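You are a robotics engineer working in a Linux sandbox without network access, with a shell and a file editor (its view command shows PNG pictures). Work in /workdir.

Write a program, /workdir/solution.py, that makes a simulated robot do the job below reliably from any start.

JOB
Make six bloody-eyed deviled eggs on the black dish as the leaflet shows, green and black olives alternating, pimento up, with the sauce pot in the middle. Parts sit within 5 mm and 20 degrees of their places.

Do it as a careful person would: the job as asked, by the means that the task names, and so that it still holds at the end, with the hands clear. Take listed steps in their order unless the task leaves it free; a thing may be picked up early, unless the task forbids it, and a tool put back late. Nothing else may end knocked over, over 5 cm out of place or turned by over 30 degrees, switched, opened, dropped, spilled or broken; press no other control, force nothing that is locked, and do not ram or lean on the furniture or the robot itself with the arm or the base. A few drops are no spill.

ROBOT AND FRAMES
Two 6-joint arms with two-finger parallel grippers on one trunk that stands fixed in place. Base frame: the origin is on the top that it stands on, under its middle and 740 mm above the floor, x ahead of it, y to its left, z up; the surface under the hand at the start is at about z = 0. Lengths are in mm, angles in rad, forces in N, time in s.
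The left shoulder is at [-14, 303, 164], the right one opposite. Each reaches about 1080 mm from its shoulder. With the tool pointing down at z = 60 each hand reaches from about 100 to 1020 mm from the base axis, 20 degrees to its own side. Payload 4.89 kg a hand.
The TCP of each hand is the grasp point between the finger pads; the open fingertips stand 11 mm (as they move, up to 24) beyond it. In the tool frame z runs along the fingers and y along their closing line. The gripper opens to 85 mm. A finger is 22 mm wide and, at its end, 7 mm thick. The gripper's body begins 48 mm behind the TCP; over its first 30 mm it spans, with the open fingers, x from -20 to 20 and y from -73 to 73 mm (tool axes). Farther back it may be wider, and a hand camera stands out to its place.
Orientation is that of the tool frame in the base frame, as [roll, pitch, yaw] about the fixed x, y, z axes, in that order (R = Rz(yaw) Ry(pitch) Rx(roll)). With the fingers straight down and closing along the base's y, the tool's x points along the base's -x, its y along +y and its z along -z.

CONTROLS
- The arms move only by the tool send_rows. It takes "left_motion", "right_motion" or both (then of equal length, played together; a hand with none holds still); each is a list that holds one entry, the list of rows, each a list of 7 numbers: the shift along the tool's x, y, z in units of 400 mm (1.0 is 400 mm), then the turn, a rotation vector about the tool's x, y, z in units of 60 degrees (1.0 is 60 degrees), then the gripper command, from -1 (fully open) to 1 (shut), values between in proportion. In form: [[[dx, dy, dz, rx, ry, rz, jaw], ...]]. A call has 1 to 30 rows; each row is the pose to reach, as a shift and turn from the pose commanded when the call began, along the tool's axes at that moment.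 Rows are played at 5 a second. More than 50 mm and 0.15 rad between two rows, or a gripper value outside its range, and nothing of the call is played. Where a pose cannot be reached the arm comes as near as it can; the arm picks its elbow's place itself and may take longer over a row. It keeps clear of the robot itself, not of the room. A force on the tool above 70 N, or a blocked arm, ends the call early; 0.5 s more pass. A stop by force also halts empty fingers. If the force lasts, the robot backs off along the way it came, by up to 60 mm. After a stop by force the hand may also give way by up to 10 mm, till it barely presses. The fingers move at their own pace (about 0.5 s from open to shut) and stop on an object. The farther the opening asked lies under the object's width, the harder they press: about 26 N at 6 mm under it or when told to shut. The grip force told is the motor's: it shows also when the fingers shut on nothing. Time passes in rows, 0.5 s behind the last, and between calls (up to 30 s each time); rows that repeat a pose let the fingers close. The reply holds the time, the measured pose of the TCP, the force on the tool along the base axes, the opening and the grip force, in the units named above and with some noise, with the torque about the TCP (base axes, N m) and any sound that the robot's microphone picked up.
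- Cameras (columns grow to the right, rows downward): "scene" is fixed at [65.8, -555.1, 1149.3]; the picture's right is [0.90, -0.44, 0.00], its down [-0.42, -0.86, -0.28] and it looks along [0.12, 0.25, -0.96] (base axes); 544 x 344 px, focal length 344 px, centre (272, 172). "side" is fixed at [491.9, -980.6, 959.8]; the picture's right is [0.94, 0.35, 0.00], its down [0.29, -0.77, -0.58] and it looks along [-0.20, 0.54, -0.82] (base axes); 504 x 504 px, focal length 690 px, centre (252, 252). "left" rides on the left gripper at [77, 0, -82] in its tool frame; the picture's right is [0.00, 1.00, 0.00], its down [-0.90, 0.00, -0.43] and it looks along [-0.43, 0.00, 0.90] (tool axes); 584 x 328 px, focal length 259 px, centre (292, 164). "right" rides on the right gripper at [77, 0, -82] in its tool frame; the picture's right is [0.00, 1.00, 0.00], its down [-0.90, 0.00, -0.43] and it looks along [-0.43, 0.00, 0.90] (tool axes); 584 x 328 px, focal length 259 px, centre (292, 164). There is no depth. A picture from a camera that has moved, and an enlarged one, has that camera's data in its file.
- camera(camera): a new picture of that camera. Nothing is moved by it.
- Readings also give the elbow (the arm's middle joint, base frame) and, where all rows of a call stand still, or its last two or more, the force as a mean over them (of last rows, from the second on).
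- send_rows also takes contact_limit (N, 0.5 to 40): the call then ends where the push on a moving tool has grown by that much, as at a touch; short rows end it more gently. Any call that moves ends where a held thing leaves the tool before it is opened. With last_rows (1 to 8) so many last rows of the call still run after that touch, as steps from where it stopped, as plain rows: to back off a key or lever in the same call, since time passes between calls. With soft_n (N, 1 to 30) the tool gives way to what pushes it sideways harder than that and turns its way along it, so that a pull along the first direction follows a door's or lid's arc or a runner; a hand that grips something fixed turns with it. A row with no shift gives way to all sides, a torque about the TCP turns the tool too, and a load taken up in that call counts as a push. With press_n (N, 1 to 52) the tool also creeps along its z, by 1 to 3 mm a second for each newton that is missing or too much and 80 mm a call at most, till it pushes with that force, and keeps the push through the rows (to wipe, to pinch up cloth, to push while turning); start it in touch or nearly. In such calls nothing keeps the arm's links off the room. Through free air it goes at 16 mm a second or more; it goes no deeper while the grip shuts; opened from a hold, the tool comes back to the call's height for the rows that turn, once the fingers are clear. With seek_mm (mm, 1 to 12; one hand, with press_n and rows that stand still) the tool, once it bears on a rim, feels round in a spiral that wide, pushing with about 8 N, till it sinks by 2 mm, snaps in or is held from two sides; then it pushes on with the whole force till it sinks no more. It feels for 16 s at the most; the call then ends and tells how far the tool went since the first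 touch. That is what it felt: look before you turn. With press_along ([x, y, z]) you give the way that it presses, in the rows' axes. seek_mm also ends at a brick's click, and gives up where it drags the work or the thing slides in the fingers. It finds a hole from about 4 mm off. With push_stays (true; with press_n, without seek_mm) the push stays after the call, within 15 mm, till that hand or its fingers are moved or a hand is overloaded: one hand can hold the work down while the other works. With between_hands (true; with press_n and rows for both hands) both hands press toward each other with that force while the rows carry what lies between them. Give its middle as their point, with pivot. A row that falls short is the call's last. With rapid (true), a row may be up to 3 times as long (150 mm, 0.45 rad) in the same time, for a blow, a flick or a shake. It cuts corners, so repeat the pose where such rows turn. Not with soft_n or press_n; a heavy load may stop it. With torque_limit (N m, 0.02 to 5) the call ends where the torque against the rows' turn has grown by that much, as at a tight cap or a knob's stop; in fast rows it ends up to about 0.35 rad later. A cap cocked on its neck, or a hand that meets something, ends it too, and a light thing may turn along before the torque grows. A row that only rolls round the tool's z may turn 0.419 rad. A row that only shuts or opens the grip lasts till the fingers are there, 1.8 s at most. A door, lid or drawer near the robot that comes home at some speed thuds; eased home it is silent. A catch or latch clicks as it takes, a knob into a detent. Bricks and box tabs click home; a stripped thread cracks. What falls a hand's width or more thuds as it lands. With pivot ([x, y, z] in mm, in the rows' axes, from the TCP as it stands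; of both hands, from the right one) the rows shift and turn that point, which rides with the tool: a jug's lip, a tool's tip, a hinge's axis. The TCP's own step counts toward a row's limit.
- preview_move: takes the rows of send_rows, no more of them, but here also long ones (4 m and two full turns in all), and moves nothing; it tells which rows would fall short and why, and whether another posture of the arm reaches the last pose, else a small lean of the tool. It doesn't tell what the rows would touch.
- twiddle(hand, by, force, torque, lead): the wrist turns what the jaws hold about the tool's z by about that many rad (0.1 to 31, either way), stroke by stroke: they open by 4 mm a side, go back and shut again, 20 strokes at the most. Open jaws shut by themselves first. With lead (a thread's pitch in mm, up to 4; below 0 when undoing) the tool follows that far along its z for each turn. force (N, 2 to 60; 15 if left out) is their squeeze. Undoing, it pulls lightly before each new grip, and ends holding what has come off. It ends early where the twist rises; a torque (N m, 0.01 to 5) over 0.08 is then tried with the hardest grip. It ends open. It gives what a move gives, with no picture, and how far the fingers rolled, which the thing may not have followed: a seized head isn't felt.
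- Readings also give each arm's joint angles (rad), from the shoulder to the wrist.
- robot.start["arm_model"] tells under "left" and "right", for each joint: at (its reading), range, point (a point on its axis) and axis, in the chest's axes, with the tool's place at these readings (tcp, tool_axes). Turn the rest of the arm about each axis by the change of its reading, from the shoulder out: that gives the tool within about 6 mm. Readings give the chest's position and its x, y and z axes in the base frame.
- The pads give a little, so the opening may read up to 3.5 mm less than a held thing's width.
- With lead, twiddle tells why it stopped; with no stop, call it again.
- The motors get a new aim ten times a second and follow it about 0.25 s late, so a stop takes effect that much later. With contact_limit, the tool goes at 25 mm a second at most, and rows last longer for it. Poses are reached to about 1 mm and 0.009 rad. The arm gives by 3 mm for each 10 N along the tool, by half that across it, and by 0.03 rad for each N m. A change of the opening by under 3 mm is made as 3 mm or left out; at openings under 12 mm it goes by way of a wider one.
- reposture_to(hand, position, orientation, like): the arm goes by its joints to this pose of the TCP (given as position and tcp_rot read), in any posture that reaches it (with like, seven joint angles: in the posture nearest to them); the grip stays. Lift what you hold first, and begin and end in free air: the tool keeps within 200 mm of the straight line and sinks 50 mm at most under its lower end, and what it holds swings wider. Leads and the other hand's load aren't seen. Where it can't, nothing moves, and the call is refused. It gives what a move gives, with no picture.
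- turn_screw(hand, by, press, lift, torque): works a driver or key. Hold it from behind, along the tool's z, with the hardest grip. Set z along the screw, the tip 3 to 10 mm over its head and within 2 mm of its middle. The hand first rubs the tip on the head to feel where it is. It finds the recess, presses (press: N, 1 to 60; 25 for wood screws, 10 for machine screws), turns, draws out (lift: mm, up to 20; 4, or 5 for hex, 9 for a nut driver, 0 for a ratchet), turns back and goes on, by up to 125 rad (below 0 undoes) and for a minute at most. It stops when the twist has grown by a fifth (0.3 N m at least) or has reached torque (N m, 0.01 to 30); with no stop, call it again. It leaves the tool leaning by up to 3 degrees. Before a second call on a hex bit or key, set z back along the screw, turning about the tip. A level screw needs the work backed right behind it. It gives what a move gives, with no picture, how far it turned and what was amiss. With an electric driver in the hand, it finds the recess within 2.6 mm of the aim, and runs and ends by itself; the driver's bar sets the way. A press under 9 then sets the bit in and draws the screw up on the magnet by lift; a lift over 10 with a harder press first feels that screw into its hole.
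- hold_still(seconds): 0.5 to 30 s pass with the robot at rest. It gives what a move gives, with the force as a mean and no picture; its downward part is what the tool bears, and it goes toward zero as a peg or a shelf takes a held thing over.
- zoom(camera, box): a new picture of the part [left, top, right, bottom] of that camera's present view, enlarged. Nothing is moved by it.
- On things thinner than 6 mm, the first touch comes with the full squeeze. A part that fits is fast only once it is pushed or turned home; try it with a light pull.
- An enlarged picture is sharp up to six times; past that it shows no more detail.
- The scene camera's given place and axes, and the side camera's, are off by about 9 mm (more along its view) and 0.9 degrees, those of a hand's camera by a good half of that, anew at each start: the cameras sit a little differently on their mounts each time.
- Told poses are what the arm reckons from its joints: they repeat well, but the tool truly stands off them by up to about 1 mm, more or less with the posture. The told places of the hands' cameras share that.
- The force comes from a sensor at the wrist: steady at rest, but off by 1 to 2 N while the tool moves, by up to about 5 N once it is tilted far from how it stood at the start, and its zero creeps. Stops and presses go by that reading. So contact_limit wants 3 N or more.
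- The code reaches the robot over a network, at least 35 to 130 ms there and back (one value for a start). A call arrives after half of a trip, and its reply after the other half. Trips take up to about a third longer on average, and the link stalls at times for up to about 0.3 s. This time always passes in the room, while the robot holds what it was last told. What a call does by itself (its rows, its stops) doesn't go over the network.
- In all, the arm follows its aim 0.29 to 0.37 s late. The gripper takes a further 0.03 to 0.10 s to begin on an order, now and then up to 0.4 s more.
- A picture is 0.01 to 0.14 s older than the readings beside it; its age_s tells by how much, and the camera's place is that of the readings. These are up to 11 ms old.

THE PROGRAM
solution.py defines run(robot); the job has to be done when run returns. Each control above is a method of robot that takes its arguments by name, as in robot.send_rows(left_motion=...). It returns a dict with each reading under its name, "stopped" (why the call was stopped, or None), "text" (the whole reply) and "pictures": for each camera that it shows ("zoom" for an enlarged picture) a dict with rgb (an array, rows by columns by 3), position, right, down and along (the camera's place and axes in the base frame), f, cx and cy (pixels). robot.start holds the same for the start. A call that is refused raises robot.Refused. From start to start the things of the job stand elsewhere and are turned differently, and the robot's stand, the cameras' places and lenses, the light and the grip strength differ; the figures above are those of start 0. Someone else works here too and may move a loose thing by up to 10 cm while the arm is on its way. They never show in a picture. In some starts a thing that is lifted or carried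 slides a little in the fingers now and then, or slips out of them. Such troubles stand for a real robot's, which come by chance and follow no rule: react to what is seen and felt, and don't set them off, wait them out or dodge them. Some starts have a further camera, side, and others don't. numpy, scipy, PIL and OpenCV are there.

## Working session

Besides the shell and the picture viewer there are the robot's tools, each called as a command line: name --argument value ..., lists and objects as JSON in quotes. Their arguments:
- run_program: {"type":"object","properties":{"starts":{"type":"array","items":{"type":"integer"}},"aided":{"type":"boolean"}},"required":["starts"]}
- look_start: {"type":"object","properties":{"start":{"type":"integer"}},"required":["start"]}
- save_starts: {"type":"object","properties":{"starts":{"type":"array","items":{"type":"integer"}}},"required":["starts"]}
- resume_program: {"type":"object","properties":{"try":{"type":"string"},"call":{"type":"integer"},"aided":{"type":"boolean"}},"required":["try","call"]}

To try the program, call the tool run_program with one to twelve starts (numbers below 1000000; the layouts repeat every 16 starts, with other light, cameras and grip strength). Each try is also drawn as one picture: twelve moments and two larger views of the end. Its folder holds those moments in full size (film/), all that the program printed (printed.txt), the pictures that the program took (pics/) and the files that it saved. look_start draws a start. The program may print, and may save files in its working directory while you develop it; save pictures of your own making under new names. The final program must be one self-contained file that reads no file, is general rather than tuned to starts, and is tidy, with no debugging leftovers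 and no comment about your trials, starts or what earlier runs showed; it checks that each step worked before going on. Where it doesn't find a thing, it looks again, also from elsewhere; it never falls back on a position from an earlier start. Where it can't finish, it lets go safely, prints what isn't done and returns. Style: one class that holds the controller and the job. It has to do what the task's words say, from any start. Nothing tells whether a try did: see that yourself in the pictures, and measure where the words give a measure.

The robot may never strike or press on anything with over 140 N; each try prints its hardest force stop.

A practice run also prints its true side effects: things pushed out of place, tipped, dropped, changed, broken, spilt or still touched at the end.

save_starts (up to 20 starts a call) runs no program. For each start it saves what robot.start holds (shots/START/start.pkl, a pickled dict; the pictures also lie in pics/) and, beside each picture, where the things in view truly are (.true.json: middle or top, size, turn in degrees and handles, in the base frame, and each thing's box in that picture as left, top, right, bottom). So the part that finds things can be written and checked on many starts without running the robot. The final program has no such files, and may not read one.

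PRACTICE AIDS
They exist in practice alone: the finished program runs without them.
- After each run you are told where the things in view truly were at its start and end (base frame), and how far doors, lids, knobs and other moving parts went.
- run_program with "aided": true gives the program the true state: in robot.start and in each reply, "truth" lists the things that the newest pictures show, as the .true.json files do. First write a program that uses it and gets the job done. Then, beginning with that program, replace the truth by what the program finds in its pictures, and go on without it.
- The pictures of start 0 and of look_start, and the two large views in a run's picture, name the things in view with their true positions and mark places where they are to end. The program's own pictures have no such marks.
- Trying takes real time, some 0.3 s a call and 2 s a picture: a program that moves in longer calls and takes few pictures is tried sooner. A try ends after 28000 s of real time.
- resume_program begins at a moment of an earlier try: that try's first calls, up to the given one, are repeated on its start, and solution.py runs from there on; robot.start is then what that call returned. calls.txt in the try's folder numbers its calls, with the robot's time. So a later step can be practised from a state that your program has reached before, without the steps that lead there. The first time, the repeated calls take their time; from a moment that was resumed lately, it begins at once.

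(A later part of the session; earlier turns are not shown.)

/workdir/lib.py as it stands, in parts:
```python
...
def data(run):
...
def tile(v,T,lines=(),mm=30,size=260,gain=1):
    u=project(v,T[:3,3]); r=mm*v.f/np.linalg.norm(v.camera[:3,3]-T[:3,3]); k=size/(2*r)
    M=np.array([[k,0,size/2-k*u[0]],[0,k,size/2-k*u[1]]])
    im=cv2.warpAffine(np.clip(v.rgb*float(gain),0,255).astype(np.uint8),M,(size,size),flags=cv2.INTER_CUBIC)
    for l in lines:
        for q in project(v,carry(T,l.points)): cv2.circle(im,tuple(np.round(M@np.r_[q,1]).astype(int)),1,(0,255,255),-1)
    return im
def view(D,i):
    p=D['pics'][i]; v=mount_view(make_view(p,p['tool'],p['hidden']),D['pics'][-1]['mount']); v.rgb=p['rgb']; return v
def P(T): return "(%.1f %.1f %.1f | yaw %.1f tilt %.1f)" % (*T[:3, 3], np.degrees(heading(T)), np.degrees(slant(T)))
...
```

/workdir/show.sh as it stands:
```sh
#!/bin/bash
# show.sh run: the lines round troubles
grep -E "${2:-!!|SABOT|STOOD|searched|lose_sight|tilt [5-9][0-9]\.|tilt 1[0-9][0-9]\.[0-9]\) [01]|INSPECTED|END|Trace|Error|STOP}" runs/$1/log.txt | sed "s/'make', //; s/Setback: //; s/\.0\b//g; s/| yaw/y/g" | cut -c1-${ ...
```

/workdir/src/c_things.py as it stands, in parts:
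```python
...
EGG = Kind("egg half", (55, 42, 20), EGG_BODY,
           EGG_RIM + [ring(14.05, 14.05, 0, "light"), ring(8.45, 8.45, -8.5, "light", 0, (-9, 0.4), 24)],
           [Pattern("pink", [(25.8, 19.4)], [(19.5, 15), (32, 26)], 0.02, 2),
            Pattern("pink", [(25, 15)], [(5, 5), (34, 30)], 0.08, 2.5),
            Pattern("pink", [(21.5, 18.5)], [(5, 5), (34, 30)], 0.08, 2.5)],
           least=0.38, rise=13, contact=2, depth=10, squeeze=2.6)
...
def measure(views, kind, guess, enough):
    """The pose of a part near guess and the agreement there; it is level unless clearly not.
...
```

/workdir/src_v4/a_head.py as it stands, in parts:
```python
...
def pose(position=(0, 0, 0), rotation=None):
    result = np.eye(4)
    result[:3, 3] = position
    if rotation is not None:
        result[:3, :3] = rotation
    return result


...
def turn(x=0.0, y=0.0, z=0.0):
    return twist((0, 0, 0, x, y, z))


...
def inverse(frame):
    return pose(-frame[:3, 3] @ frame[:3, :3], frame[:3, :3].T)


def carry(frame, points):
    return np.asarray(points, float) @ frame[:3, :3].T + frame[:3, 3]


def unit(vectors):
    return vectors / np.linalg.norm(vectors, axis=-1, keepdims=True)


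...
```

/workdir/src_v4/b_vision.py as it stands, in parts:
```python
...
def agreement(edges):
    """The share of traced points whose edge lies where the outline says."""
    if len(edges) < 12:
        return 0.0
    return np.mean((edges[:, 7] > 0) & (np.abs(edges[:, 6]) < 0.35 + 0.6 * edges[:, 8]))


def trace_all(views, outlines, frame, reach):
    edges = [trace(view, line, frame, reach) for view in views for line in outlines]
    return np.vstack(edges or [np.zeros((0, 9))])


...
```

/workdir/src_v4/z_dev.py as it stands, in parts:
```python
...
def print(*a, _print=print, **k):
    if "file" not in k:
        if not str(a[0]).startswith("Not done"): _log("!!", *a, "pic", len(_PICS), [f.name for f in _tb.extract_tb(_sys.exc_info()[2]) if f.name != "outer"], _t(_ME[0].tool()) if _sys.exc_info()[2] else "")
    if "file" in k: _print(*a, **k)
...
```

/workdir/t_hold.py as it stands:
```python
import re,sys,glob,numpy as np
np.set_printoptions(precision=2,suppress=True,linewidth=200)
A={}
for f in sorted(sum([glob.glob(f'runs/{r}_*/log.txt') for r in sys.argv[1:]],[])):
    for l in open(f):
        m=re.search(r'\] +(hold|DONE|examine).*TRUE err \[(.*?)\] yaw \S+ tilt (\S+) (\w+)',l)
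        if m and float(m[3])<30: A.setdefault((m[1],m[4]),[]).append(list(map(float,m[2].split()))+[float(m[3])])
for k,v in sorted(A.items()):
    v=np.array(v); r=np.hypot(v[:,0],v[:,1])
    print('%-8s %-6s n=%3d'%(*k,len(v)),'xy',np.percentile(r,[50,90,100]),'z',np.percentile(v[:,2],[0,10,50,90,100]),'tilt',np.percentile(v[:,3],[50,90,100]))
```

run_program --starts '[163,211,227,209,212,215,218,222]' --aided true

```text
start 163: the program ran to its end; ended at 734 s after 539 calls; force stops 0; side effects: none; picture: runs/029_start163/film.png
truly, at the start (base frame, mm): deviled egg dish middle [297.0, -159.0, 8.0], turned -90.0 degrees; dyed egg half middle [402.0, 114.0, 19.0], turned -27.0 degrees; yolk ball middle [188.0, -341.0, 15.0], turned -85.0 degrees; green olive middle [294.0, -337.0, 11.0], turned -85.0 degrees; dyed egg half middle [93.0, -205.0, 10.0], turned 154.0 degrees; yolk ball middle [194.0, -403.0, 15.0], turned -85.0 degrees; black olive middle [299.0, -393.0, 11.0], turned -85.0 degrees; dyed egg half middle [315.0, 141.0, 19.0], turned -106.0 degrees; yolk ball middle [200.0, -465.0, 15.0], turned -85.0 degrees; green olive middle [350.0, -444.0, 11.0], turned -85.0 degrees; dyed egg half middle [301.0, -10.0, 19.0], turned -4.0 degrees; yolk ball middle [246.0, -336.0, 15.0], turned -85.0 degrees; black olive middle [304.0, -449.0, 11.0], turned -85.0 degrees; dyed egg half middle [10.0, -105.0, 10.0], turned 170.0 degrees; yolk ball middle [251.0, -397.0, 15.0], turned -85.0 degrees; green olive middle [345.0, -389.0, 11.0], turned -85.0 degrees
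truly, at the end (base frame, mm): deviled egg dish middle [297.0, -159.0, 8.0], turned -90.0 degrees; dyed egg half middle [238.0, -125.0, 18.0], turned -30.0 degrees; yolk ball middle [238.0, -125.0, 30.0], turned -55.0 degrees; green olive middle [237.0, -193.0, 44.0], turned 4.0 degrees; dyed egg half middle [356.0, -125.0, 18.0], turned -150.0 degrees; yolk ball middle [238.0, -194.0, 30.0], turned -25.0 degrees; black olive middle [297.0, -227.0, 44.0], turned -40.0 degrees; dyed egg half middle [238.0, -194.0, 18.0], turned -150.0 degrees; yolk ball middle [297.0, -227.0, 30.0], turned -55.0 degrees; green olive middle [298.0, -91.0, 44.0], turned -24.0 degrees; dyed egg half middle [297.0, -227.0, 18.0], turned 90.0 degrees; yolk ball middle [356.0, -125.0, 30.0], turned -69.0 degrees; black olive middle [239.0, -126.0, 44.0], turned -72.0 degrees; dyed egg half middle [298.0, -91.0, 18.0], turned 90.0 degrees; yolk ball middle [357.0, -193.0, 30.0], turned -39.0 degrees; green olive middle [358.0, -193.0, 44.0], turned -54.0 degrees
placed 19 setbacks 0

start 211: the program ran to its end; ended at 737 s after 529 calls; force stops 0; side effects: none; picture: runs/029_start211/film.png
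truly, at the start (base frame, mm): deviled egg dish middle [297.0, -159.0, 8.0], turned -90.0 degrees; dyed egg half middle [402.0, 114.0, 19.0], turned -27.0 degrees; yolk ball middle [188.0, -341.0, 15.0], turned -85.0 degrees; green olive middle [294.0, -337.0, 11.0], turned -85.0 degrees; dyed egg half middle [93.0, -205.0, 10.0], turned 154.0 degrees; yolk ball middle [194.0, -403.0, 15.0], turned -85.0 degrees; black olive middle [299.0, -393.0, 11.0], turned -85.0 degrees; dyed egg half middle [315.0, 141.0, 19.0], turned -106.0 degrees; yolk ball middle [199.0, -465.0, 15.0], turned -85.0 degrees; green olive middle [350.0, -444.0, 11.0], turned -85.0 degrees; dyed egg half middle [301.0, -10.0, 19.0], turned -4.0 degrees; yolk ball middle [245.0, -336.0, 15.0], turned -85.0 degrees; black olive middle [304.0, -449.0, 11.0], turned -85.0 degrees; dyed egg half middle [10.0, -105.0, 10.0], turned 170.0 degrees; yolk ball middle [251.0, -397.0, 15.0], turned -85.0 degrees; green olive middle [345.0, -389.0, 11.0], turned -85.0 degrees
truly, at the end (base frame, mm): deviled egg dish middle [297.0, -159.0, 8.0], turned -90.0 degrees; dyed egg half middle [297.0, -90.0, 18.0], turned 89.0 degrees; yolk ball middle [238.0, -125.0, 30.0], turned -56.0 degrees; green olive middle [239.0, -192.0, 44.0], turned 21.0 degrees; dyed egg half middle [356.0, -194.0, 18.0], turned 150.0 degrees; yolk ball middle [238.0, -193.0, 30.0], turned -38.0 degrees; black olive middle [298.0, -226.0, 44.0], turned -40.0 degrees; dyed egg half middle [355.0, -125.0, 18.0], turned -150.0 degrees; yolk ball middle [298.0, -226.0, 31.0], turned -41.0 degrees; green olive middle [297.0, -89.0, 44.0], turned -41.0 degrees; dyed egg half middle [238.0, -192.0, 18.0], turned 30.0 degrees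; yolk ball middle [355.0, -125.0, 30.0], turned -68.0 degrees; black olive middle [238.0, -123.0, 44.0], turned -11.0 degrees; dyed egg half middle [238.0, -125.0, 18.0], turned 151.0 degrees; yolk ball middle [356.0, -194.0, 30.0], turned -9.0 degrees; green olive middle [356.0, -194.0, 44.0], turned -39.0 degrees
placed 19 setbacks 0

start 227: the program ran to its end; ended at 736 s after 557 calls; force stops 0; side effects: none; picture: runs/029_start227/film.png
truly, at the start (base frame, mm): deviled egg dish middle [297.0, -159.0, 8.0], turned -90.0 degrees; dyed egg half middle [402.0, 114.0, 19.0], turned -27.0 degrees; yolk ball middle [188.0, -341.0, 15.0], turned -85.0 degrees; green olive middle [294.0, -337.0, 11.0], turned -85.0 degrees; dyed egg half middle [93.0, -205.0, 10.0], turned 154.0 degrees; yolk ball middle [194.0, -403.0, 15.0], turned -85.0 degrees; black olive middle [299.0, -393.0, 11.0], turned -85.0 degrees; dyed egg half middle [315.0, 141.0, 19.0], turned -106.0 degrees; yolk ball middle [199.0, -465.0, 15.0], turned -85.0 degrees; green olive middle [350.0, -444.0, 11.0], turned -85.0 degrees; dyed egg half middle [301.0, -10.0, 19.0], turned -4.0 degrees; yolk ball middle [245.0, -336.0, 15.0], turned -85.0 degrees; black olive middle [304.0, -449.0, 11.0], turned -85.0 degrees; dyed egg half middle [10.0, -105.0, 10.0], turned 170.0 degrees; yolk ball middle [251.0, -397.0, 15.0], turned -85.0 degrees; green olive middle [345.0, -389.0, 11.0], turned -85.0 degrees
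truly, at the end (base frame, mm): deviled egg dish middle [297.0, -159.0, 8.0], turned -90.0 degrees; dyed egg half middle [356.0, -194.0, 18.0], turned -29.0 degrees; yolk ball middle [238.0, -124.0, 30.0], turned -53.0 degrees; green olive middle [239.0, -194.0, 44.0], turned -57.0 degrees; dyed egg half middle [357.0, -125.0, 18.0], turned -150.0 degrees; yolk ball middle [238.0, -192.0, 30.0], turned -27.0 degrees; black olive middle [297.0, -231.0, 44.0], turned -70.0 degrees; dyed egg half middle [238.0, -192.0, 18.0], turned -151.0 degrees; yolk ball middle [297.0, -229.0, 30.0], turned -56.0 degrees; green olive middle [298.0, -90.0, 44.0], turned 63.0 degrees; dyed egg half middle [297.0, -229.0, 18.0], turned 89.0 degrees; yolk ball middle [357.0, -125.0, 30.0], turned -68.0 degrees; black olive middle [239.0, -126.0, 44.0], turned -11.0 degrees; dyed egg half middle [298.0, -91.0, 18.0], turned 92.0 degrees; yolk ball middle [356.0, -194.0, 31.0], turned -39.0 degrees; green olive middle [358.0, -194.0, 44.0], turned -26.0 degrees
placed 19 setbacks 1

start 209: the program ran to its end; ended at 805 s after 579 calls; force stops 0; side effects: none; picture: runs/029_start209/film.png
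truly, at the start (base frame, mm): deviled egg dish middle [362.0, -116.0, 8.0], turned -95.0 degrees; dyed egg half middle [322.0, 109.0, 19.0], turned 46.0 degrees; yolk ball middle [192.0, -294.0, 15.0], turned -87.0 degrees; green olive middle [298.0, -294.0, 11.0], turned -87.0 degrees; dyed egg half middle [177.0, -202.0, 10.0], turned -31.0 degrees; yolk ball middle [195.0, -356.0, 15.0], turned -87.0 degrees; black olive middle [301.0, -350.0, 11.0], turned -87.0 degrees; dyed egg half middle [606.0, 140.0, 10.0], turned -36.0 degrees; yolk ball middle [199.0, -417.0, 15.0], turned -87.0 degrees; green olive middle [350.0, -403.0, 11.0], turned -87.0 degrees; dyed egg half middle [157.0, -43.0, 10.0], turned -10.0 degrees; yolk ball middle [250.0, -290.0, 15.0], turned -87.0 degrees; black olive middle [304.0, -406.0, 11.0], turned -87.0 degrees; dyed egg half middle [451.0, 105.0, 19.0], turned 78.0 degrees; yolk ball middle [253.0, -352.0, 15.0], turned -87.0 degrees; green olive middle [347.0, -347.0, 11.0], turned -87.0 degrees
truly, at the end (base frame, mm): deviled egg dish middle [362.0, -116.0, 8.0], turned -95.0 degrees; dyed egg half middle [356.0, -183.0, 18.0], turned 86.0 degrees; yolk ball middle [305.0, -76.0, 30.0], turned -106.0 degrees; green olive middle [355.0, -182.0, 44.0], turned -64.0 degrees; dyed egg half middle [367.0, -48.0, 18.0], turned -95.0 degrees; yolk ball middle [356.0, -183.0, 31.0], turned -78.0 degrees; black olive middle [416.0, -155.0, 44.0], turned -63.0 degrees; dyed egg half middle [424.0, -87.0, 18.0], turned 25.0 degrees; yolk ball middle [299.0, -145.0, 30.0], turned -33.0 degrees; green olive middle [305.0, -78.0, 44.0], turned -32.0 degrees; dyed egg half middle [415.0, -155.0, 18.0], turned 147.0 degrees; yolk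 ball middle [424.0, -87.0, 30.0], turned -56.0 degrees; black olive middle [299.0, -144.0, 44.0], turned -32.0 degrees; dyed egg half middle [299.0, -145.0, 18.0], turned 25.0 degrees; yolk ball middle [368.0, -48.0, 30.0], turned -65.0 degrees; green olive middle [422.0, -86.0, 44.0], turned -49.0 degrees
placed 19 setbacks 2

start 212: the program ran to its end; ended at 748 s after 559 calls; force stops 0; side effects: none; picture: runs/029_start212/film.png
truly, at the start (base frame, mm): deviled egg dish middle [341.0, -346.0, 8.0], turned -88.0 degrees; dyed egg half middle [92.0, -147.0, 10.0], turned -176.0 degrees; yolk ball middle [87.0, -544.0, 15.0], turned -89.0 degrees; green olive middle [193.0, -548.0, 11.0], turned -89.0 degrees; dyed egg half middle [74.0, -224.0, 10.0], turned -23.0 degrees; yolk ball middle [89.0, -606.0, 15.0], turned -89.0 degrees; black olive middle [195.0, -604.0, 11.0], turned -89.0 degrees; dyed egg half middle [122.0, -31.0, 10.0], turned -56.0 degrees; yolk ball middle [90.0, -668.0, 15.0], turned -89.0 degrees; green olive middle [242.0, -659.0, 11.0], turned -89.0 degrees; dyed egg half middle [411.0, -87.0, 19.0], turned -160.0 degrees; yolk ball middle [145.0, -543.0, 15.0], turned -89.0 degrees; black olive middle [196.0, -660.0, 11.0], turned -89.0 degrees; dyed egg half middle [302.0, -66.0, 19.0], turned 66.0 degrees; yolk ball middle [147.0, -605.0, 15.0], turned -89.0 degrees; green olive middle [241.0, -603.0, 11.0], turned -89.0 degrees
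truly, at the end (base frame, mm): deviled egg dish middle [341.0, -346.0, 8.0], turned -88.0 degrees; dyed egg half middle [340.0, -278.0, 18.0], turned 94.0 degrees; yolk ball middle [285.0, -383.0, 30.0], turned -8.0 degrees; green olive middle [285.0, -385.0, 44.0], turned -42.0 degrees; dyed egg half middle [399.0, -310.0, 18.0], turned -147.0 degrees; yolk ball middle [345.0, -414.0, 31.0], turned 48.0 degrees; black olive middle [345.0, -413.0, 44.0], turned -12.0 degrees; dyed egg half middle [402.0, -378.0, 18.0], turned 152.0 degrees; yolk ball middle [403.0, -378.0, 31.0], turned -41.0 degrees; green olive middle [403.0, -379.0, 44.0], turned -27.0 degrees; dyed egg half middle [345.0, -414.0, 18.0], turned 93.0 degrees; yolk ball middle [281.0, -315.0, 31.0], turned -11.0 degrees; black olive middle [399.0, -311.0, 44.0], turned -11.0 degrees; dyed egg half middle [285.0, -383.0, 18.0], turned 33.0 degrees; yolk ball middle [339.0, -278.0, 30.0], turned 4.0 degrees; green olive middle [338.0, -279.0, 44.0], turned -28.0 degrees
placed 19 setbacks 1

start 215: the program ran to its end; ended at 724 s after 544 calls; force stops 0; side effects: none; picture: runs/029_start215/film.png
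truly, at the start (base frame, mm): deviled egg dish middle [339.0, -117.0, 8.0], turned -93.0 degrees; dyed egg half middle [373.0, 89.0, 19.0], turned -154.0 degrees; yolk ball middle [219.0, -293.0, 15.0], turned -87.0 degrees; green olive middle [326.0, -293.0, 11.0], turned -87.0 degrees; dyed egg half middle [157.0, -176.0, 10.0], turned 149.0 degrees; yolk ball middle [223.0, -355.0, 15.0], turned -87.0 degrees; black olive middle [328.0, -349.0, 11.0], turned -87.0 degrees; dyed egg half middle [441.0, 203.0, 12.0], turned 11.0 degrees; yolk ball middle [226.0, -417.0, 15.0], turned -87.0 degrees; green olive middle [377.0, -403.0, 11.0], turned -87.0 degrees; dyed egg half middle [135.0, 128.0, 10.0], turned 119.0 degrees; yolk ball middle [277.0, -290.0, 15.0], turned -87.0 degrees; black olive middle [331.0, -405.0, 11.0], turned -87.0 degrees; dyed egg half middle [279.0, 59.0, 19.0], turned 138.0 degrees; yolk ball middle [280.0, -352.0, 15.0], turned -87.0 degrees; green olive middle [374.0, -347.0, 11.0], turned -87.0 degrees
truly, at the end (base frame, mm): deviled egg dish middle [339.0, -117.0, 8.0], turned -93.0 degrees; dyed egg half middle [278.0, -147.0, 18.0], turned -154.0 degrees; yolk ball middle [282.0, -81.0, 31.0], turned -75.0 degrees; green olive middle [336.0, -185.0, 44.0], turned -62.0 degrees; dyed egg half middle [282.0, -81.0, 18.0], turned 147.0 degrees; yolk ball middle [335.0, -185.0, 31.0], turned -47.0 degrees; black olive middle [396.0, -155.0, 44.0], turned -62.0 degrees; dyed egg half middle [401.0, -86.0, 18.0], turned 27.0 degrees; yolk ball middle [278.0, -147.0, 31.0], turned -46.0 degrees; green olive middle [282.0, -81.0, 44.0], turned -30.0 degrees; dyed egg half middle [344.0, -49.0, 18.0], turned 87.0 degrees; yolk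 ball middle [401.0, -86.0, 31.0], turned -45.0 degrees; black olive middle [278.0, -148.0, 44.0], turned 13.0 degrees; dyed egg half middle [335.0, -185.0, 18.0], turned 87.0 degrees; yolk ball middle [344.0, -49.0, 30.0], turned -92.0 degrees; green olive middle [401.0, -87.0, 44.0], turned -46.0 degrees
placed 19 setbacks 0

start 218: the program ran to its end; ended at 719 s after 542 calls; force stops 0; side effects: none; picture: runs/029_start218/film.png
truly, at the start (base frame, mm): deviled egg dish middle [347.0, -109.0, 8.0], turned -90.0 degrees; dyed egg half middle [224.0, 184.0, 14.0], turned -76.0 degrees; yolk ball middle [223.0, -280.0, 15.0], turned -88.0 degrees; green olive middle [329.0, -282.0, 11.0], turned -88.0 degrees; dyed egg half middle [176.0, -155.0, 10.0], turned 17.0 degrees; yolk ball middle [226.0, -342.0, 15.0], turned -88.0 degrees; black olive middle [332.0, -338.0, 11.0], turned -88.0 degrees; dyed egg half middle [134.0, -31.0, 10.0], turned -59.0 degrees; yolk ball middle [228.0, -404.0, 15.0], turned -88.0 degrees; green olive middle [380.0, -392.0, 11.0], turned -88.0 degrees; dyed egg half middle [315.0, 57.0, 19.0], turned -78.0 degrees; yolk ball middle [281.0, -278.0, 15.0], turned -88.0 degrees; black olive middle [334.0, -394.0, 11.0], turned -88.0 degrees; dyed egg half middle [385.0, 205.0, 19.0], turned -128.0 degrees; yolk ball middle [284.0, -340.0, 15.0], turned -88.0 degrees; green olive middle [378.0, -336.0, 11.0], turned -88.0 degrees
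truly, at the end (base frame, mm): deviled egg dish middle [347.0, -109.0, 8.0], turned -90.0 degrees; dyed egg half middle [348.0, -40.0, 18.0], turned -90.0 degrees; yolk ball middle [288.0, -76.0, 30.0], turned -58.0 degrees; green olive middle [288.0, -144.0, 44.0], turned -62.0 degrees; dyed egg half middle [288.0, -76.0, 18.0], turned 150.0 degrees; yolk ball middle [346.0, -178.0, 30.0], turned 3.0 degrees; black olive middle [288.0, -76.0, 44.0], turned -44.0 degrees; dyed egg half middle [406.0, -75.0, 18.0], turned -150.0 degrees; yolk ball middle [288.0, -144.0, 31.0], turned -43.0 degrees; green olive middle [406.0, -143.0, 44.0], turned -42.0 degrees; dyed egg half middle [346.0, -178.0, 18.0], turned -92.0 degrees; yolk ball middle [406.0, -75.0, 30.0], turned -30.0 degrees; black olive middle [346.0, -179.0, 44.0], turned -42.0 degrees; dyed egg half middle [288.0, -144.0, 18.0], turned -150.0 degrees; yolk ball middle [348.0, -40.0, 31.0], turned -104.0 degrees; green olive middle [348.0, -40.0, 44.0], turned -45.0 degrees
placed 19 setbacks 0

start 222: the program ran to its end; ended at 816 s after 581 calls; force stops 0; side effects: none; picture: runs/029_start222/film.png
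truly, at the start (base frame, mm): deviled egg dish middle [324.0, -323.0, 8.0], turned -91.0 degrees; dyed egg half middle [455.0, -32.0, 19.0], turned -45.0 degrees; yolk ball middle [220.0, -493.0, 15.0], turned -90.0 degrees; green olive middle [326.0, -500.0, 11.0], turned -90.0 degrees; dyed egg half middle [79.0, -206.0, 10.0], turned -155.0 degrees; yolk ball middle [219.0, -555.0, 15.0], turned -90.0 degrees; black olive middle [325.0, -556.0, 11.0], turned -90.0 degrees; dyed egg half middle [283.0, -22.0, 19.0], turned 127.0 degrees; yolk ball middle [219.0, -617.0, 15.0], turned -90.0 degrees; green olive middle [371.0, -612.0, 11.0], turned -90.0 degrees; dyed egg half middle [361.0, -142.0, 19.0], turned -67.0 degrees; yolk ball middle [278.0, -494.0, 15.0], turned -90.0 degrees; black olive middle [325.0, -612.0, 11.0], turned -90.0 degrees; dyed egg half middle [124.0, -14.0, 10.0], turned 165.0 degrees; yolk ball middle [277.0, -556.0, 15.0], turned -90.0 degrees; green olive middle [371.0, -556.0, 11.0], turned -90.0 degrees
truly, at the end (base frame, mm): deviled egg dish middle [324.0, -323.0, 8.0], turned -91.0 degrees; dyed egg half middle [381.0, -357.0, 18.0], turned 149.0 degrees; yolk ball middle [263.0, -357.0, 31.0], turned -76.0 degrees; green olive middle [262.0, -357.0, 44.0], turned -61.0 degrees; dyed egg half middle [264.0, -289.0, 18.0], turned 149.0 degrees; yolk ball middle [264.0, -289.0, 31.0], turned -16.0 degrees; black olive middle [264.0, -288.0, 44.0], turned -106.0 degrees; dyed egg half middle [263.0, -357.0, 18.0], turned 28.0 degrees; yolk ball middle [325.0, -256.0, 30.0], turned 29.0 degrees; green olive middle [381.0, -357.0, 44.0], turned -46.0 degrees; dyed egg half middle [323.0, -391.0, 18.0], turned -91.0 degrees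; yolk ball middle [323.0, -391.0, 30.0], turned -1.0 degrees; black olive middle [384.0, -289.0, 44.0], turned -16.0 degrees; dyed egg half middle [325.0, -256.0, 18.0], turned 90.0 degrees; yolk ball middle [381.0, -357.0, 31.0], turned -16.0 degrees; green olive middle [326.0, -256.0, 44.0], turned -46.0 degrees
placed 19 setbacks 2
```

```bash
cd /workdir; for s in 227 209 212 222; do echo == $s; ./show.sh 029_start$s '!!|searched|lose_|STOP|END' 200; done; python t_hold.py 029 2>&1 | tail -20
```

```text
== 227
[598.6]   lose_sight (296.9 -390.1 24.3 y 0 tilt 0) 0.26   TRUE ? pic 162
[598.6] !! the olive is not where it was pic 162 ['fill', 'examine', 'lose_sight'] (370.4 -345.7 72.8 y 81 tilt 26)
[609.1] searched (299.7 -393.1 18 y 0 tilt 180) missing [0, 0, 0, 0] last [('olive', 'black', '(232.3 -356.9 17.7 y 0 tilt 0)')] pic 166
[717.8]   lower short 0.6 STOP (297.4 -159.4 47.4 y 29 tilt 1) 45.5 18.2
[736.2] END cpu 94 rss 273
== 209
[199.3]   lower short 0.3 STOP (355.1 -183.7 38.3 y 86 tilt 2) 41.2 4.6
[350.6] !! there is no clear way pic 83 ['fill', 'set_down', 'travel', 'fail_at'] (602.9 145.2 77.7 y 114 tilt 40)
[524]   lose_sight (260.1 -353.8 18.1 y 0 tilt 0) 0.03   TRUE ? pic 127
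[524] !! the yolk is not where it was pic 127 ['fill', 'examine', 'lose_sight'] (280.9 -337.9 107.7 y 54 tilt 0)
[534.4] searched (251.9 -352 26 y 0 tilt 180) missing [0, 0, 0, 0] last [('yolk', '', '(199.5 -388 25.9 y 0 tilt 0)')] pic 131
[804.5] END cpu 123 rss 271
== 212
[216.9]   lose_sight (93.1 -147.4 19.5 y 3 tilt 0) 0.10   TRUE ? pic 59
[216.9] !! the egg half is not where it was pic 59 ['fill', 'pick', 'lose_sight'] (92.1 -147.6 73.4 y 94 tilt 0)
[225.8] searched (92.7 -147.3 19.4 y 3 tilt 180) missing [0, 0, 0, 0] last [('egg half', '', '(35.7 -86.6 19.2 y 9 tilt 0)')] pic 63
[748.3] END cpu 92 rss 279
== 222
[297]   lose_sight (492.9 -138.6 20.9 y 96 tilt 35.1) 0.00   TRUE ? pic 74
[297] !! the egg half is not where it was pic 74 ['fill', 'pick', 'lose_sight'] (497.7 -144 77 y 6 tilt 7)
[305.1] searched (492.9 -138.6 20.9 y 100 tilt 145) missing [0, 0, 0, 0] last [('egg half', '', '(492.6 -138.4 20.2 y 94 tilt 37.7)')] pic 78
[330.7]   lose_hold (452.8 -32.3 87.7 y 135 tilt 0) stopped in row 5 (right hand): the held thing left the tool; the commanded pose is now the measured one 39.5 0
[330.7] !! the egg half slipped out pic 83 ['fill', 'pick', 'rise', 'play', 'lose_hold'] (452.8 -32.3 87.7 y 135 tilt 0)
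[338.2] searched (452.8 -32.3 87.7 y 135 tilt 0) missing [0, 0, 0, 0] last [('egg half', '', '(452.9 -31.8 28 y 133 tilt 0)')] pic 87
[816] END cpu 121 rss 268
DONE     black  n= 16 xy [1.07 1.35 1.73] z [0.1  0.35 0.7  1.   1.5 ] tilt [1. 2. 3.]
DONE     dyed   n= 40 xy [0.91 1.46 2.16] z [-0.6  -0.1   0.25  1.01  1.3 ] tilt [0. 0. 2.]
DONE     green  n= 24 xy [1.11 1.7  2.1 ] z [-0.2   0.13  0.6   0.9   1.7 ] tilt [2. 3. 7.]
DONE     yolk   n= 40 xy [0.96 1.52 1.94] z [-0.4   0.08  1.1   1.61  2.3 ] tilt [2. 3. 7.]
examine  black  n= 17 xy [0.85 1.28 1.34] z [-0.8  -0.6  -0.2   0.22  0.5 ] tilt [0. 0. 1.]
examine  dyed   n= 42 xy [0.9  1.52 1.6 ] z [-1.9  -1.39 -0.7  -0.2   0.5 ] tilt [ 0.  0. 19.]
examine  green  n= 24 xy [0.78 1.24 1.71] z [-0.9  -0.57 -0.2   0.27  0.4 ] tilt [0. 0. 0.]
examine  yolk   n= 40 xy [0.88 1.53 1.7 ] z [-0.7 -0.6 -0.2  0.3  1.1] tilt [0. 0. 0.]
hold     black  n= 16 xy [0.91 1.46 1.66] z [-1.8  -1.1   0.15  0.6   1.2 ] tilt [0. 1. 1.]
hold     dyed   n= 40 xy [0.71 1.44 1.96] z [-3.2  -1.64 -0.85  0.3   1.3 ] tilt [1.  2.1 6. ]
hold     green  n= 24 xy [0.75 1.54 2.2 ] z [-1.3  -0.87  0.05  0.67  0.9 ] tilt [0. 1. 1.]
hold     yolk   n= 40 xy [0.92 1.44 1.71] z [-1.3 -1.  -0.2  0.5  0.7] tilt [0. 2. 3.]
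```

View /workdir/runs/029_start227/film.png

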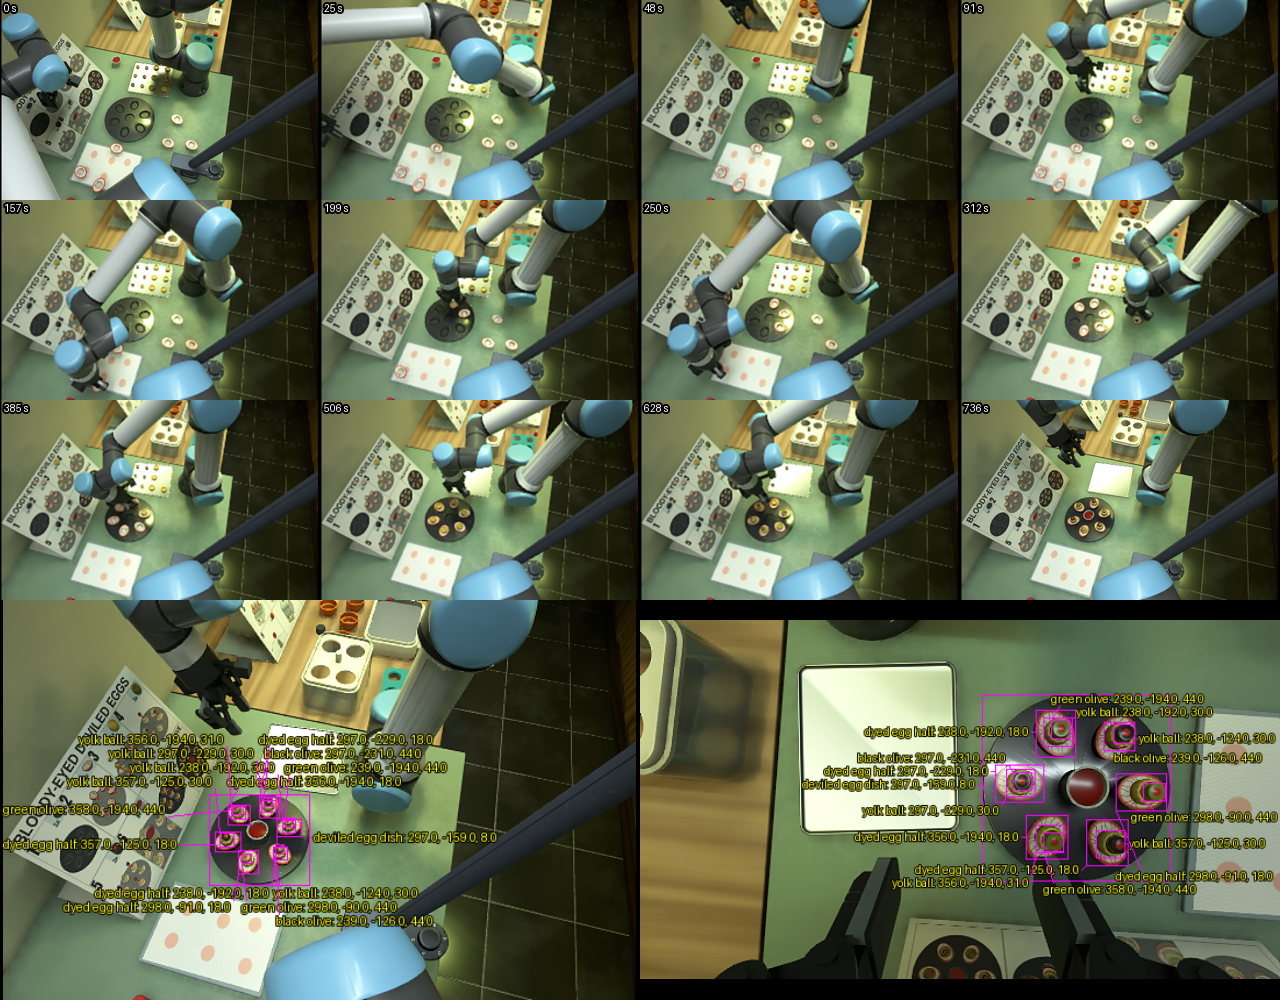

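```bash
cd /workdir && awk -F'[][]' '$2>325 && $2<400' runs/029_start209/log.txt | cut -c1-220; echo; awk -F'[][]' '$2>280 && $2<330' runs/029_start222/log.txt | cut -c1-220; ls runs/029_start222; echo; grep -n "DONE" runs/029_start227/log.txt | cut -c1-150
```

```text
[328.3] examine egg half  (605.6 139.6 19.0 | yaw 144 tilt 0.0) 0.85   TRUE err [-0.4 -0.4 -1. ] yaw -36.0 tilt 0 dyed  pic 82
[328.3]   grip (603.1 145.4 32.3 | yaw 114 tilt 40) w 45.6 cost 3.80 40.0 0
[345.4]   stopped: stopped in row 3 (right hand): the held thing left the tool; the commanded pose is now the measured one (603.2 145.2 32.6 | yaw 114 tilt 40)
[345.4]     jaw 43.0 44.3 2.8
[348.9]   squeeze 42.6 44.3 5.3 last fit 0.84
[350.6] !! Setback: there is no clear way pic 83 ['make', 'fill', 'set_down', 'travel', 'fail_at'] (602.9 145.2 77.7 | yaw 114 tilt 40)
[356.9]   lower short 0.6  (603.6 145.5 33.3 | yaw 114 tilt 40) 44.3 4.7
[366.3] examine egg half  (605.5 139.0 19.5 | yaw 144 tilt 0.0) 0.85   TRUE err [-0.5  0.  -0.5] yaw -37.0 tilt 0 dyed  pic 87
[366.3]   grip (602.9 144.8 32.8 | yaw 114 tilt 40) w 45.6 cost 3.80 40.0 0
[377.5]   squeeze 43.0 44.3 3.7 last fit 0.83
[390.5]   hold 1.04 [ 0.16 -0.29  0.33 -1.3   0.17  1.86]   TRUE err [ 0.3  0.4 -1.5] yaw 23.0 tilt 1 dyed  pic 89
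[390.5]   seat (423.4 -86.8 27.2 | yaw 25 tilt 0.0) ['1.04', '0.86'] dish (361.7 -115.4 14.2 | yaw 25 tilt 0.0)
[395.3]   lower short 0.5  (416.6 -86.4 40.7 | yaw 177 tilt 40) 44.3 4.7
[398.1]   DONE 0.82 (-0.2 0.0 0.7 | yaw -180 tilt 0.4)   TRUE err [-0.8  0.1 -0.1] yaw 25.0 tilt 0 dyed  pic 91

[280.1]   lower short 0.6  (324.0 -255.0 42.7 | yaw 89 tilt 18) 41.0 3.6
[283.2]   DONE 0.94 (-1.4 -0.3 0.5 | yaw -179 tilt 0.5)   TRUE err [-1.4 -0.1  0.3] yaw 90.0 tilt 0 dyed  pic 69
[290.9] examine egg half  (492.9 -138.6 20.9 | yaw 96 tilt 35.1) 0.88   TRUE ? pic 73
[290.9]   grip (497.3 -139.5 32.9 | yaw 6 tilt 6) w 55.0 cost 1.45 -33.0 0
[297.0]   lose_sight (492.9 -138.6 20.9 | yaw 96 tilt 35.1) 0.00   TRUE ? pic 74
[297.0] !! Setback: the egg half is not where it was pic 74 ['make', 'fill', 'pick', 'lose_sight'] (497.7 -144.0 77.0 | yaw 6 tilt 7)
[305.1] searched (492.9 -138.6 20.9 | yaw 100 tilt 145) missing [0, 0, 0, 0] last [('egg half', '', '(492.6 -138.4 20.2 | yaw 94 tilt 37.7)')] pic 78
[319.5] examine egg half  (453.5 -31.7 28.5 | yaw 135 tilt 0.0) 0.94   TRUE err [-1.5  0.3 -0.5] yaw -45.0 tilt 0 dyed  pic 82
[319.5]   grip (453.5 -31.7 43.2 | yaw 135 tilt 0) w 42.0 cost 1.50 0.0 3
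[329.3]   stopped: stopped in row 3 (right hand): the held thing left the tool; the commanded pose is now the measured one (453.2 -32.0 43.7 | yaw 135 tilt 0)
[329.3]   squeeze 39.4 41.0 8.7 last fit 0.93
calls.txt
data.pkl
film
film.png
log.txt
pics
pics.pkl
printed.txt
solution.py

30:[175.1]   DONE 0.91 (-0.6 -0.5 0.6 | yaw 179 tilt 0.4)   TRUE err [ 0.7 -1.   0.4] yaw -151.0 tilt 0 dyed  pic 46
37:[201.9]   DONE 0.95 (1.9 0.1 0.3 | yaw 179 tilt 0.4)   TRUE err [ 0.7 -0.5  0.1] yaw 89.0 tilt 0 dyed  pic 54
44:[233.8]   DONE 0.91 (0.1 -0.8 0.6 | yaw -178 tilt 1.0)   TRUE ? pic 62
51:[261.5]   DONE 0.92 (0.4 -0.5 0.2 | yaw -180 tilt 0.7)   TRUE err [ 0.7 -0.5 -0.1] yaw -29.0 tilt 0 dyed  pic 70
58:[300.9]   DONE 0.93 (-0.0 -0.7 0.7 | yaw -179 tilt 0.6)   TRUE err [ 0.1 -1.2  0.4] yaw 92.0 tilt 0 dyed  pic 78
65:[329.6]   DONE 0.85 (0.5 -0.6 0.5 | yaw -179 tilt 0.4)   TRUE err [ 0.5 -0.9  0.2] yaw -150.0 tilt 0 dyed  pic 86
72:[359.1]   DONE 0.97 (-0.8 -0.1 0.4 | yaw -150 tilt 2.7)   TRUE err [ 0.9 -1.2  1.2] yaw -27.0 tilt 4 yolk  pic 94
79:[388.0]   DONE 0.97 (2.0 0.4 0.5 | yaw 120 tilt 1.0)   TRUE err [ 0.6 -0.9  1.4] yaw -56.0 tilt 2 yolk  pic 102
86:[416.0]   DONE 0.94 (-0.3 -1.0 0.0 | yaw -120 tilt 0.8)   TRUE err [ 0.9 -1.2  0.9] yaw -53.0 tilt 1 yolk  pic 110
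93:[444.5]   DONE 0.92 (0.5 1.1 0.2 | yaw 75 tilt 5.7)   TRUE err [ 0.6 -0.6  0.2] yaw -39.0 tilt 7 yolk  pic 118
100:[476.4]   DONE 0.97 (0.2 -1.3 0.2 | yaw -0 tilt 0.2)   TRUE ? pic 126
107:[504.1]   DONE 0.88 (0.7 -0.2 -0.0 | yaw -15 tilt 1.8)   TRUE err [ 0.2 -1.1  1.1] yaw -68.0 tilt 2 yolk  pic 134
115:[530.5]   DONE 0.83 (-0.8 1.1 0.8 | yaw -179 tilt 1.2)   TRUE err [ 0.7 -0.9  0.9] yaw -57.0 tilt 3 green pic 142
122:[557.4]   DONE 0.86 (1.5 1.0 0.6 | yaw 90 tilt 3.9)   TRUE err [ 0.2 -1.2  0.8] yaw -26.0 tilt 7 green pic 150
129:[591.6]   DONE 0.86 (1.4 -1.4 0.2 | yaw 60 tilt 3.7)   TRUE err [ 1.5 -0.5  0.4] yaw 63.0 tilt 0 green pic 158
139:[636.2]   DONE 0.93 (2.8 0.1 0.1 | yaw 105 tilt 5.1)   TRUE err [ 0.6 -0.   0.3] yaw -70.0 tilt 1 black pic 174
146:[665.3]   DONE 0.88 (-1.6 0.3 0.2 | yaw -75 tilt 3.9)   TRUE err [ 0.9 -1.1  0.5] yaw -11.0 tilt 1 black pic 182
153:[691.2]   DONE 0.89 (0.2 -0.2 0.8 | yaw 0 tilt 1.1)   TRUE ? pic 190
160:[720.8]   DONE 1.00 (0.5 0.2 0.7 | yaw -15 tilt 0.1)  pic 198
```

```bash
cd /workdir && cat lib.py; awk -F'[][]' '$2>330 && $2<420' runs/029_start222/log.txt | cut -c1-200
```

```text
import glob,pickle,time,sys
for f in sorted(glob.glob('/workdir/src/[a-e]_*.py')): exec(compile(open(f).read(),f,'exec'))
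from dev import mosaic
np.set_printoptions(precision=2,suppress=True,linewidth=200)
def data(run):
    import os
    f=f'/workdir/runs/{run}/data.pkl'; D=pickle.load(open(f,'rb')) if os.path.exists(f) else {}
    if 'pics' not in D:
        D['pics']=[]; f=open(f'/workdir/runs/{run}/pics.pkl','rb')
        try:
            while 1: D['pics'].append(pickle.load(f))
        except Exception: pass
    return D
def tile(v,T,lines=(),mm=30,size=260,gain=1):
    u=project(v,T[:3,3]); r=mm*v.f/np.linalg.norm(v.camera[:3,3]-T[:3,3]); k=size/(2*r)
    M=np.array([[k,0,size/2-k*u[0]],[0,k,size/2-k*u[1]]])
    im=cv2.warpAffine(np.clip(v.rgb*float(gain),0,255).astype(np.uint8),M,(size,size),flags=cv2.INTER_CUBIC)
    for l in lines:
        for q in project(v,carry(T,l.points)): cv2.circle(im,tuple(np.round(M@np.r_[q,1]).astype(int)),1,(0,255,255),-1)
    return im
def view(D,i):
    p=D['pics'][i]; v=mount_view(make_view(p,p['tool'],p['hidden']),D['pics'][-1]['mount']); v.rgb=p['rgb']; return v
def P(T): return "(%.1f %.1f %.1f | yaw %.1f tilt %.1f)" % (*T[:3, 3], np.degrees(heading(T)), np.degrees(slant(T)))
def heightmap(cloud):
    H=np.full((200,280),0.); i=((cloud[:,0]+150)/5).round().astype(int); j=((cloud[:,1]+950)/5).round().astype(int); ok=(i>=0)&(i<200)&(j>=0)&(j<280)
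    np.maximum.at(H,(i[ok],j[ok]),cloud[ok,2])
    im=cv2.applyColorMap((np.sqrt(np.clip(H,0,400)/400)*255).astype(np.uint8),cv2.COLORMAP_TURBO)[...,::-1].copy(); im[H<=0]=0
    im[10::20,::2]=60; im[::2,10::20]=60
    return cv2.resize(im,None,fx=2,fy=2,interpolation=0)[::-1,::-1]
def draw(v,lines,T,gain=1):
    im=np.clip(v.rgb*float(gain),0,255).astype(np.uint8)
    for l in lines:
        for u in project(v,carry(T,l.points)): cv2.circle(im,tuple(np.round(u*16).astype(int)),12,(0,255,255),-1,cv2.LINE_AA,4)
    return im
[330.7]   lose_hold (452.8 -32.3 87.7 | yaw 135 tilt 0) stopped in row 5 (right hand): the held thing left the tool; the commanded pose is now the measured one 39.5 0.0
[330.7] !! Setback: the egg half slipped out pic 83 ['make', 'fill', 'pick', 'rise', 'play', 'lose_hold'] (452.8 -32.3 87.7 | yaw 135 tilt 0)
[338.2] searched (452.8 -32.3 87.7 | yaw 135 tilt 0) missing [0, 0, 0, 0] last [('egg half', '', '(452.9 -31.8 28.0 | yaw 133 tilt 0.0)')] pic 87
[346.5] examine egg half  (453.4 -31.9 28.2 | yaw 135 tilt 0.0) 0.95   TRUE err [-1.6  0.1 -0.8] yaw -45.0 tilt 0 dyed  pic 91
[346.5]   grip (453.4 -31.9 40.0 | yaw 135 tilt 0) w 42.0 cost 0.00 0.0 0
[354.0]   squeeze 39.4 41.0 3.6 last fit 0.94
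[361.6]   hold 0.99 [ 0.32 -0.02  0.57 -0.44 -0.56 -0.05]   TRUE err [-0.   0.1 -1.6] yaw 149.0 tilt 0 dyed  pic 93
[361.6]   seat (380.8 -357.2 27.8 | yaw -31 tilt 0.0) ['0.99', '0.91'] dish (322.3 -322.6 14.8 | yaw -31 tilt 0.0)
[366.8]   lower short 0.2  (380.8 -357.2 40.5 | yaw -30 tilt 1) 41.0 3.3
[369.9]   DONE 0.87 (-1.7 -0.5 0.5 | yaw -0 tilt 0.5)   TRUE err [-1.8  1.2  0.4] yaw 150.0 tilt 0 dyed  pic 95
[376.6] examine egg half  (492.5 -138.7 20.9 | yaw 96 tilt 36.5) 0.75   TRUE ? pic 99
[376.6]   grip (498.6 -139.6 31.6 | yaw 6 tilt 13) w 55.0 cost 1.21 -26.0 0
[388.6]   squeeze 52.4 54.0 4.5 last fit 0.75
[394.0]   hold 1.02 [-0.17 -0.41 -0.16  1.74 -1.34  1.25]   TRUE ? pic 101
[394.0]   seat (381.7 -288.6 27.7 | yaw 29 tilt 0.0) ['1.02', '0.82'] dish (322.4 -321.9 14.7 | yaw -31 tilt 0.0)
[399.2]   lower short 0.3  (381.0 -286.8 40.6 | yaw -58 tilt 25) 54.0 4.2
[402.4]   DONE 0.96 (0.2 1.2 0.4 | yaw -0 tilt 0.3)   TRUE ? pic 103
[409.4] examine yolk  (218.8 -492.4 27.1 | yaw 0 tilt 0.0) 0.92   TRUE err [-1.2  0.6  1.1] yaw -90.0 tilt 0 yolk  pic 107
[409.4]   grip (221.8 -492.4 40.8 | yaw 0 tilt 26) w 29.0 cost 0.91 26.0 0
[417.7]   squeeze 26.6 28.5 3.7 last fit 0.93
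```

```bash
cd /workdir && cat > t_x.py <<'EOF'
from lib import *
from PIL import Image
D=data('029_start222')
T=pose((492.9,-138.6,20.9))
tiles=[]
vs=[view(D,i) for i in range(69,74)]
for i,v in zip(range(69,74),vs): print(i,D['pics'][i]['by'],D['pics'][i]['time'])
F,a=measure(vs[:4],EGG,T@turn(z=1.67),0.85); print(P(F),a,F[:3,2])
for v in vs:
    e=trace_all([v],EGG.outlines,F,1.5); print(len(e),agreement(e), unit(carry(inverse(F),v.camera[:3,3])))
    tiles.append(tile(v,F,EGG.outlines[:3],45,300))
Image.fromarray(np.hstack(tiles)).save('view/a.png')
EOF
python t_x.py
```

```text
69 ['fill', 'examine'] 286.1
70 ['fill', 'examine'] 287.6
71 ['fill', 'examine'] 289.5
72 ['fill', 'examine'] 290.9
73 ['fill', 'pick'] 297.0
(492.9 -138.6 20.9 | yaw 95.5 tilt 35.1) 0.878 [ 0.57 -0.03  0.82]
138 0.8405797101449275 [-0.27  0.78  0.57]
140 0.9428571428571428 [-0.25  0.67  0.7 ]
139 0.8273381294964028 [0.18 0.74 0.65]
83 0.9156626506024096 [0.13 0.84 0.52]
0 0.0 [0.02 0.9  0.44]
```

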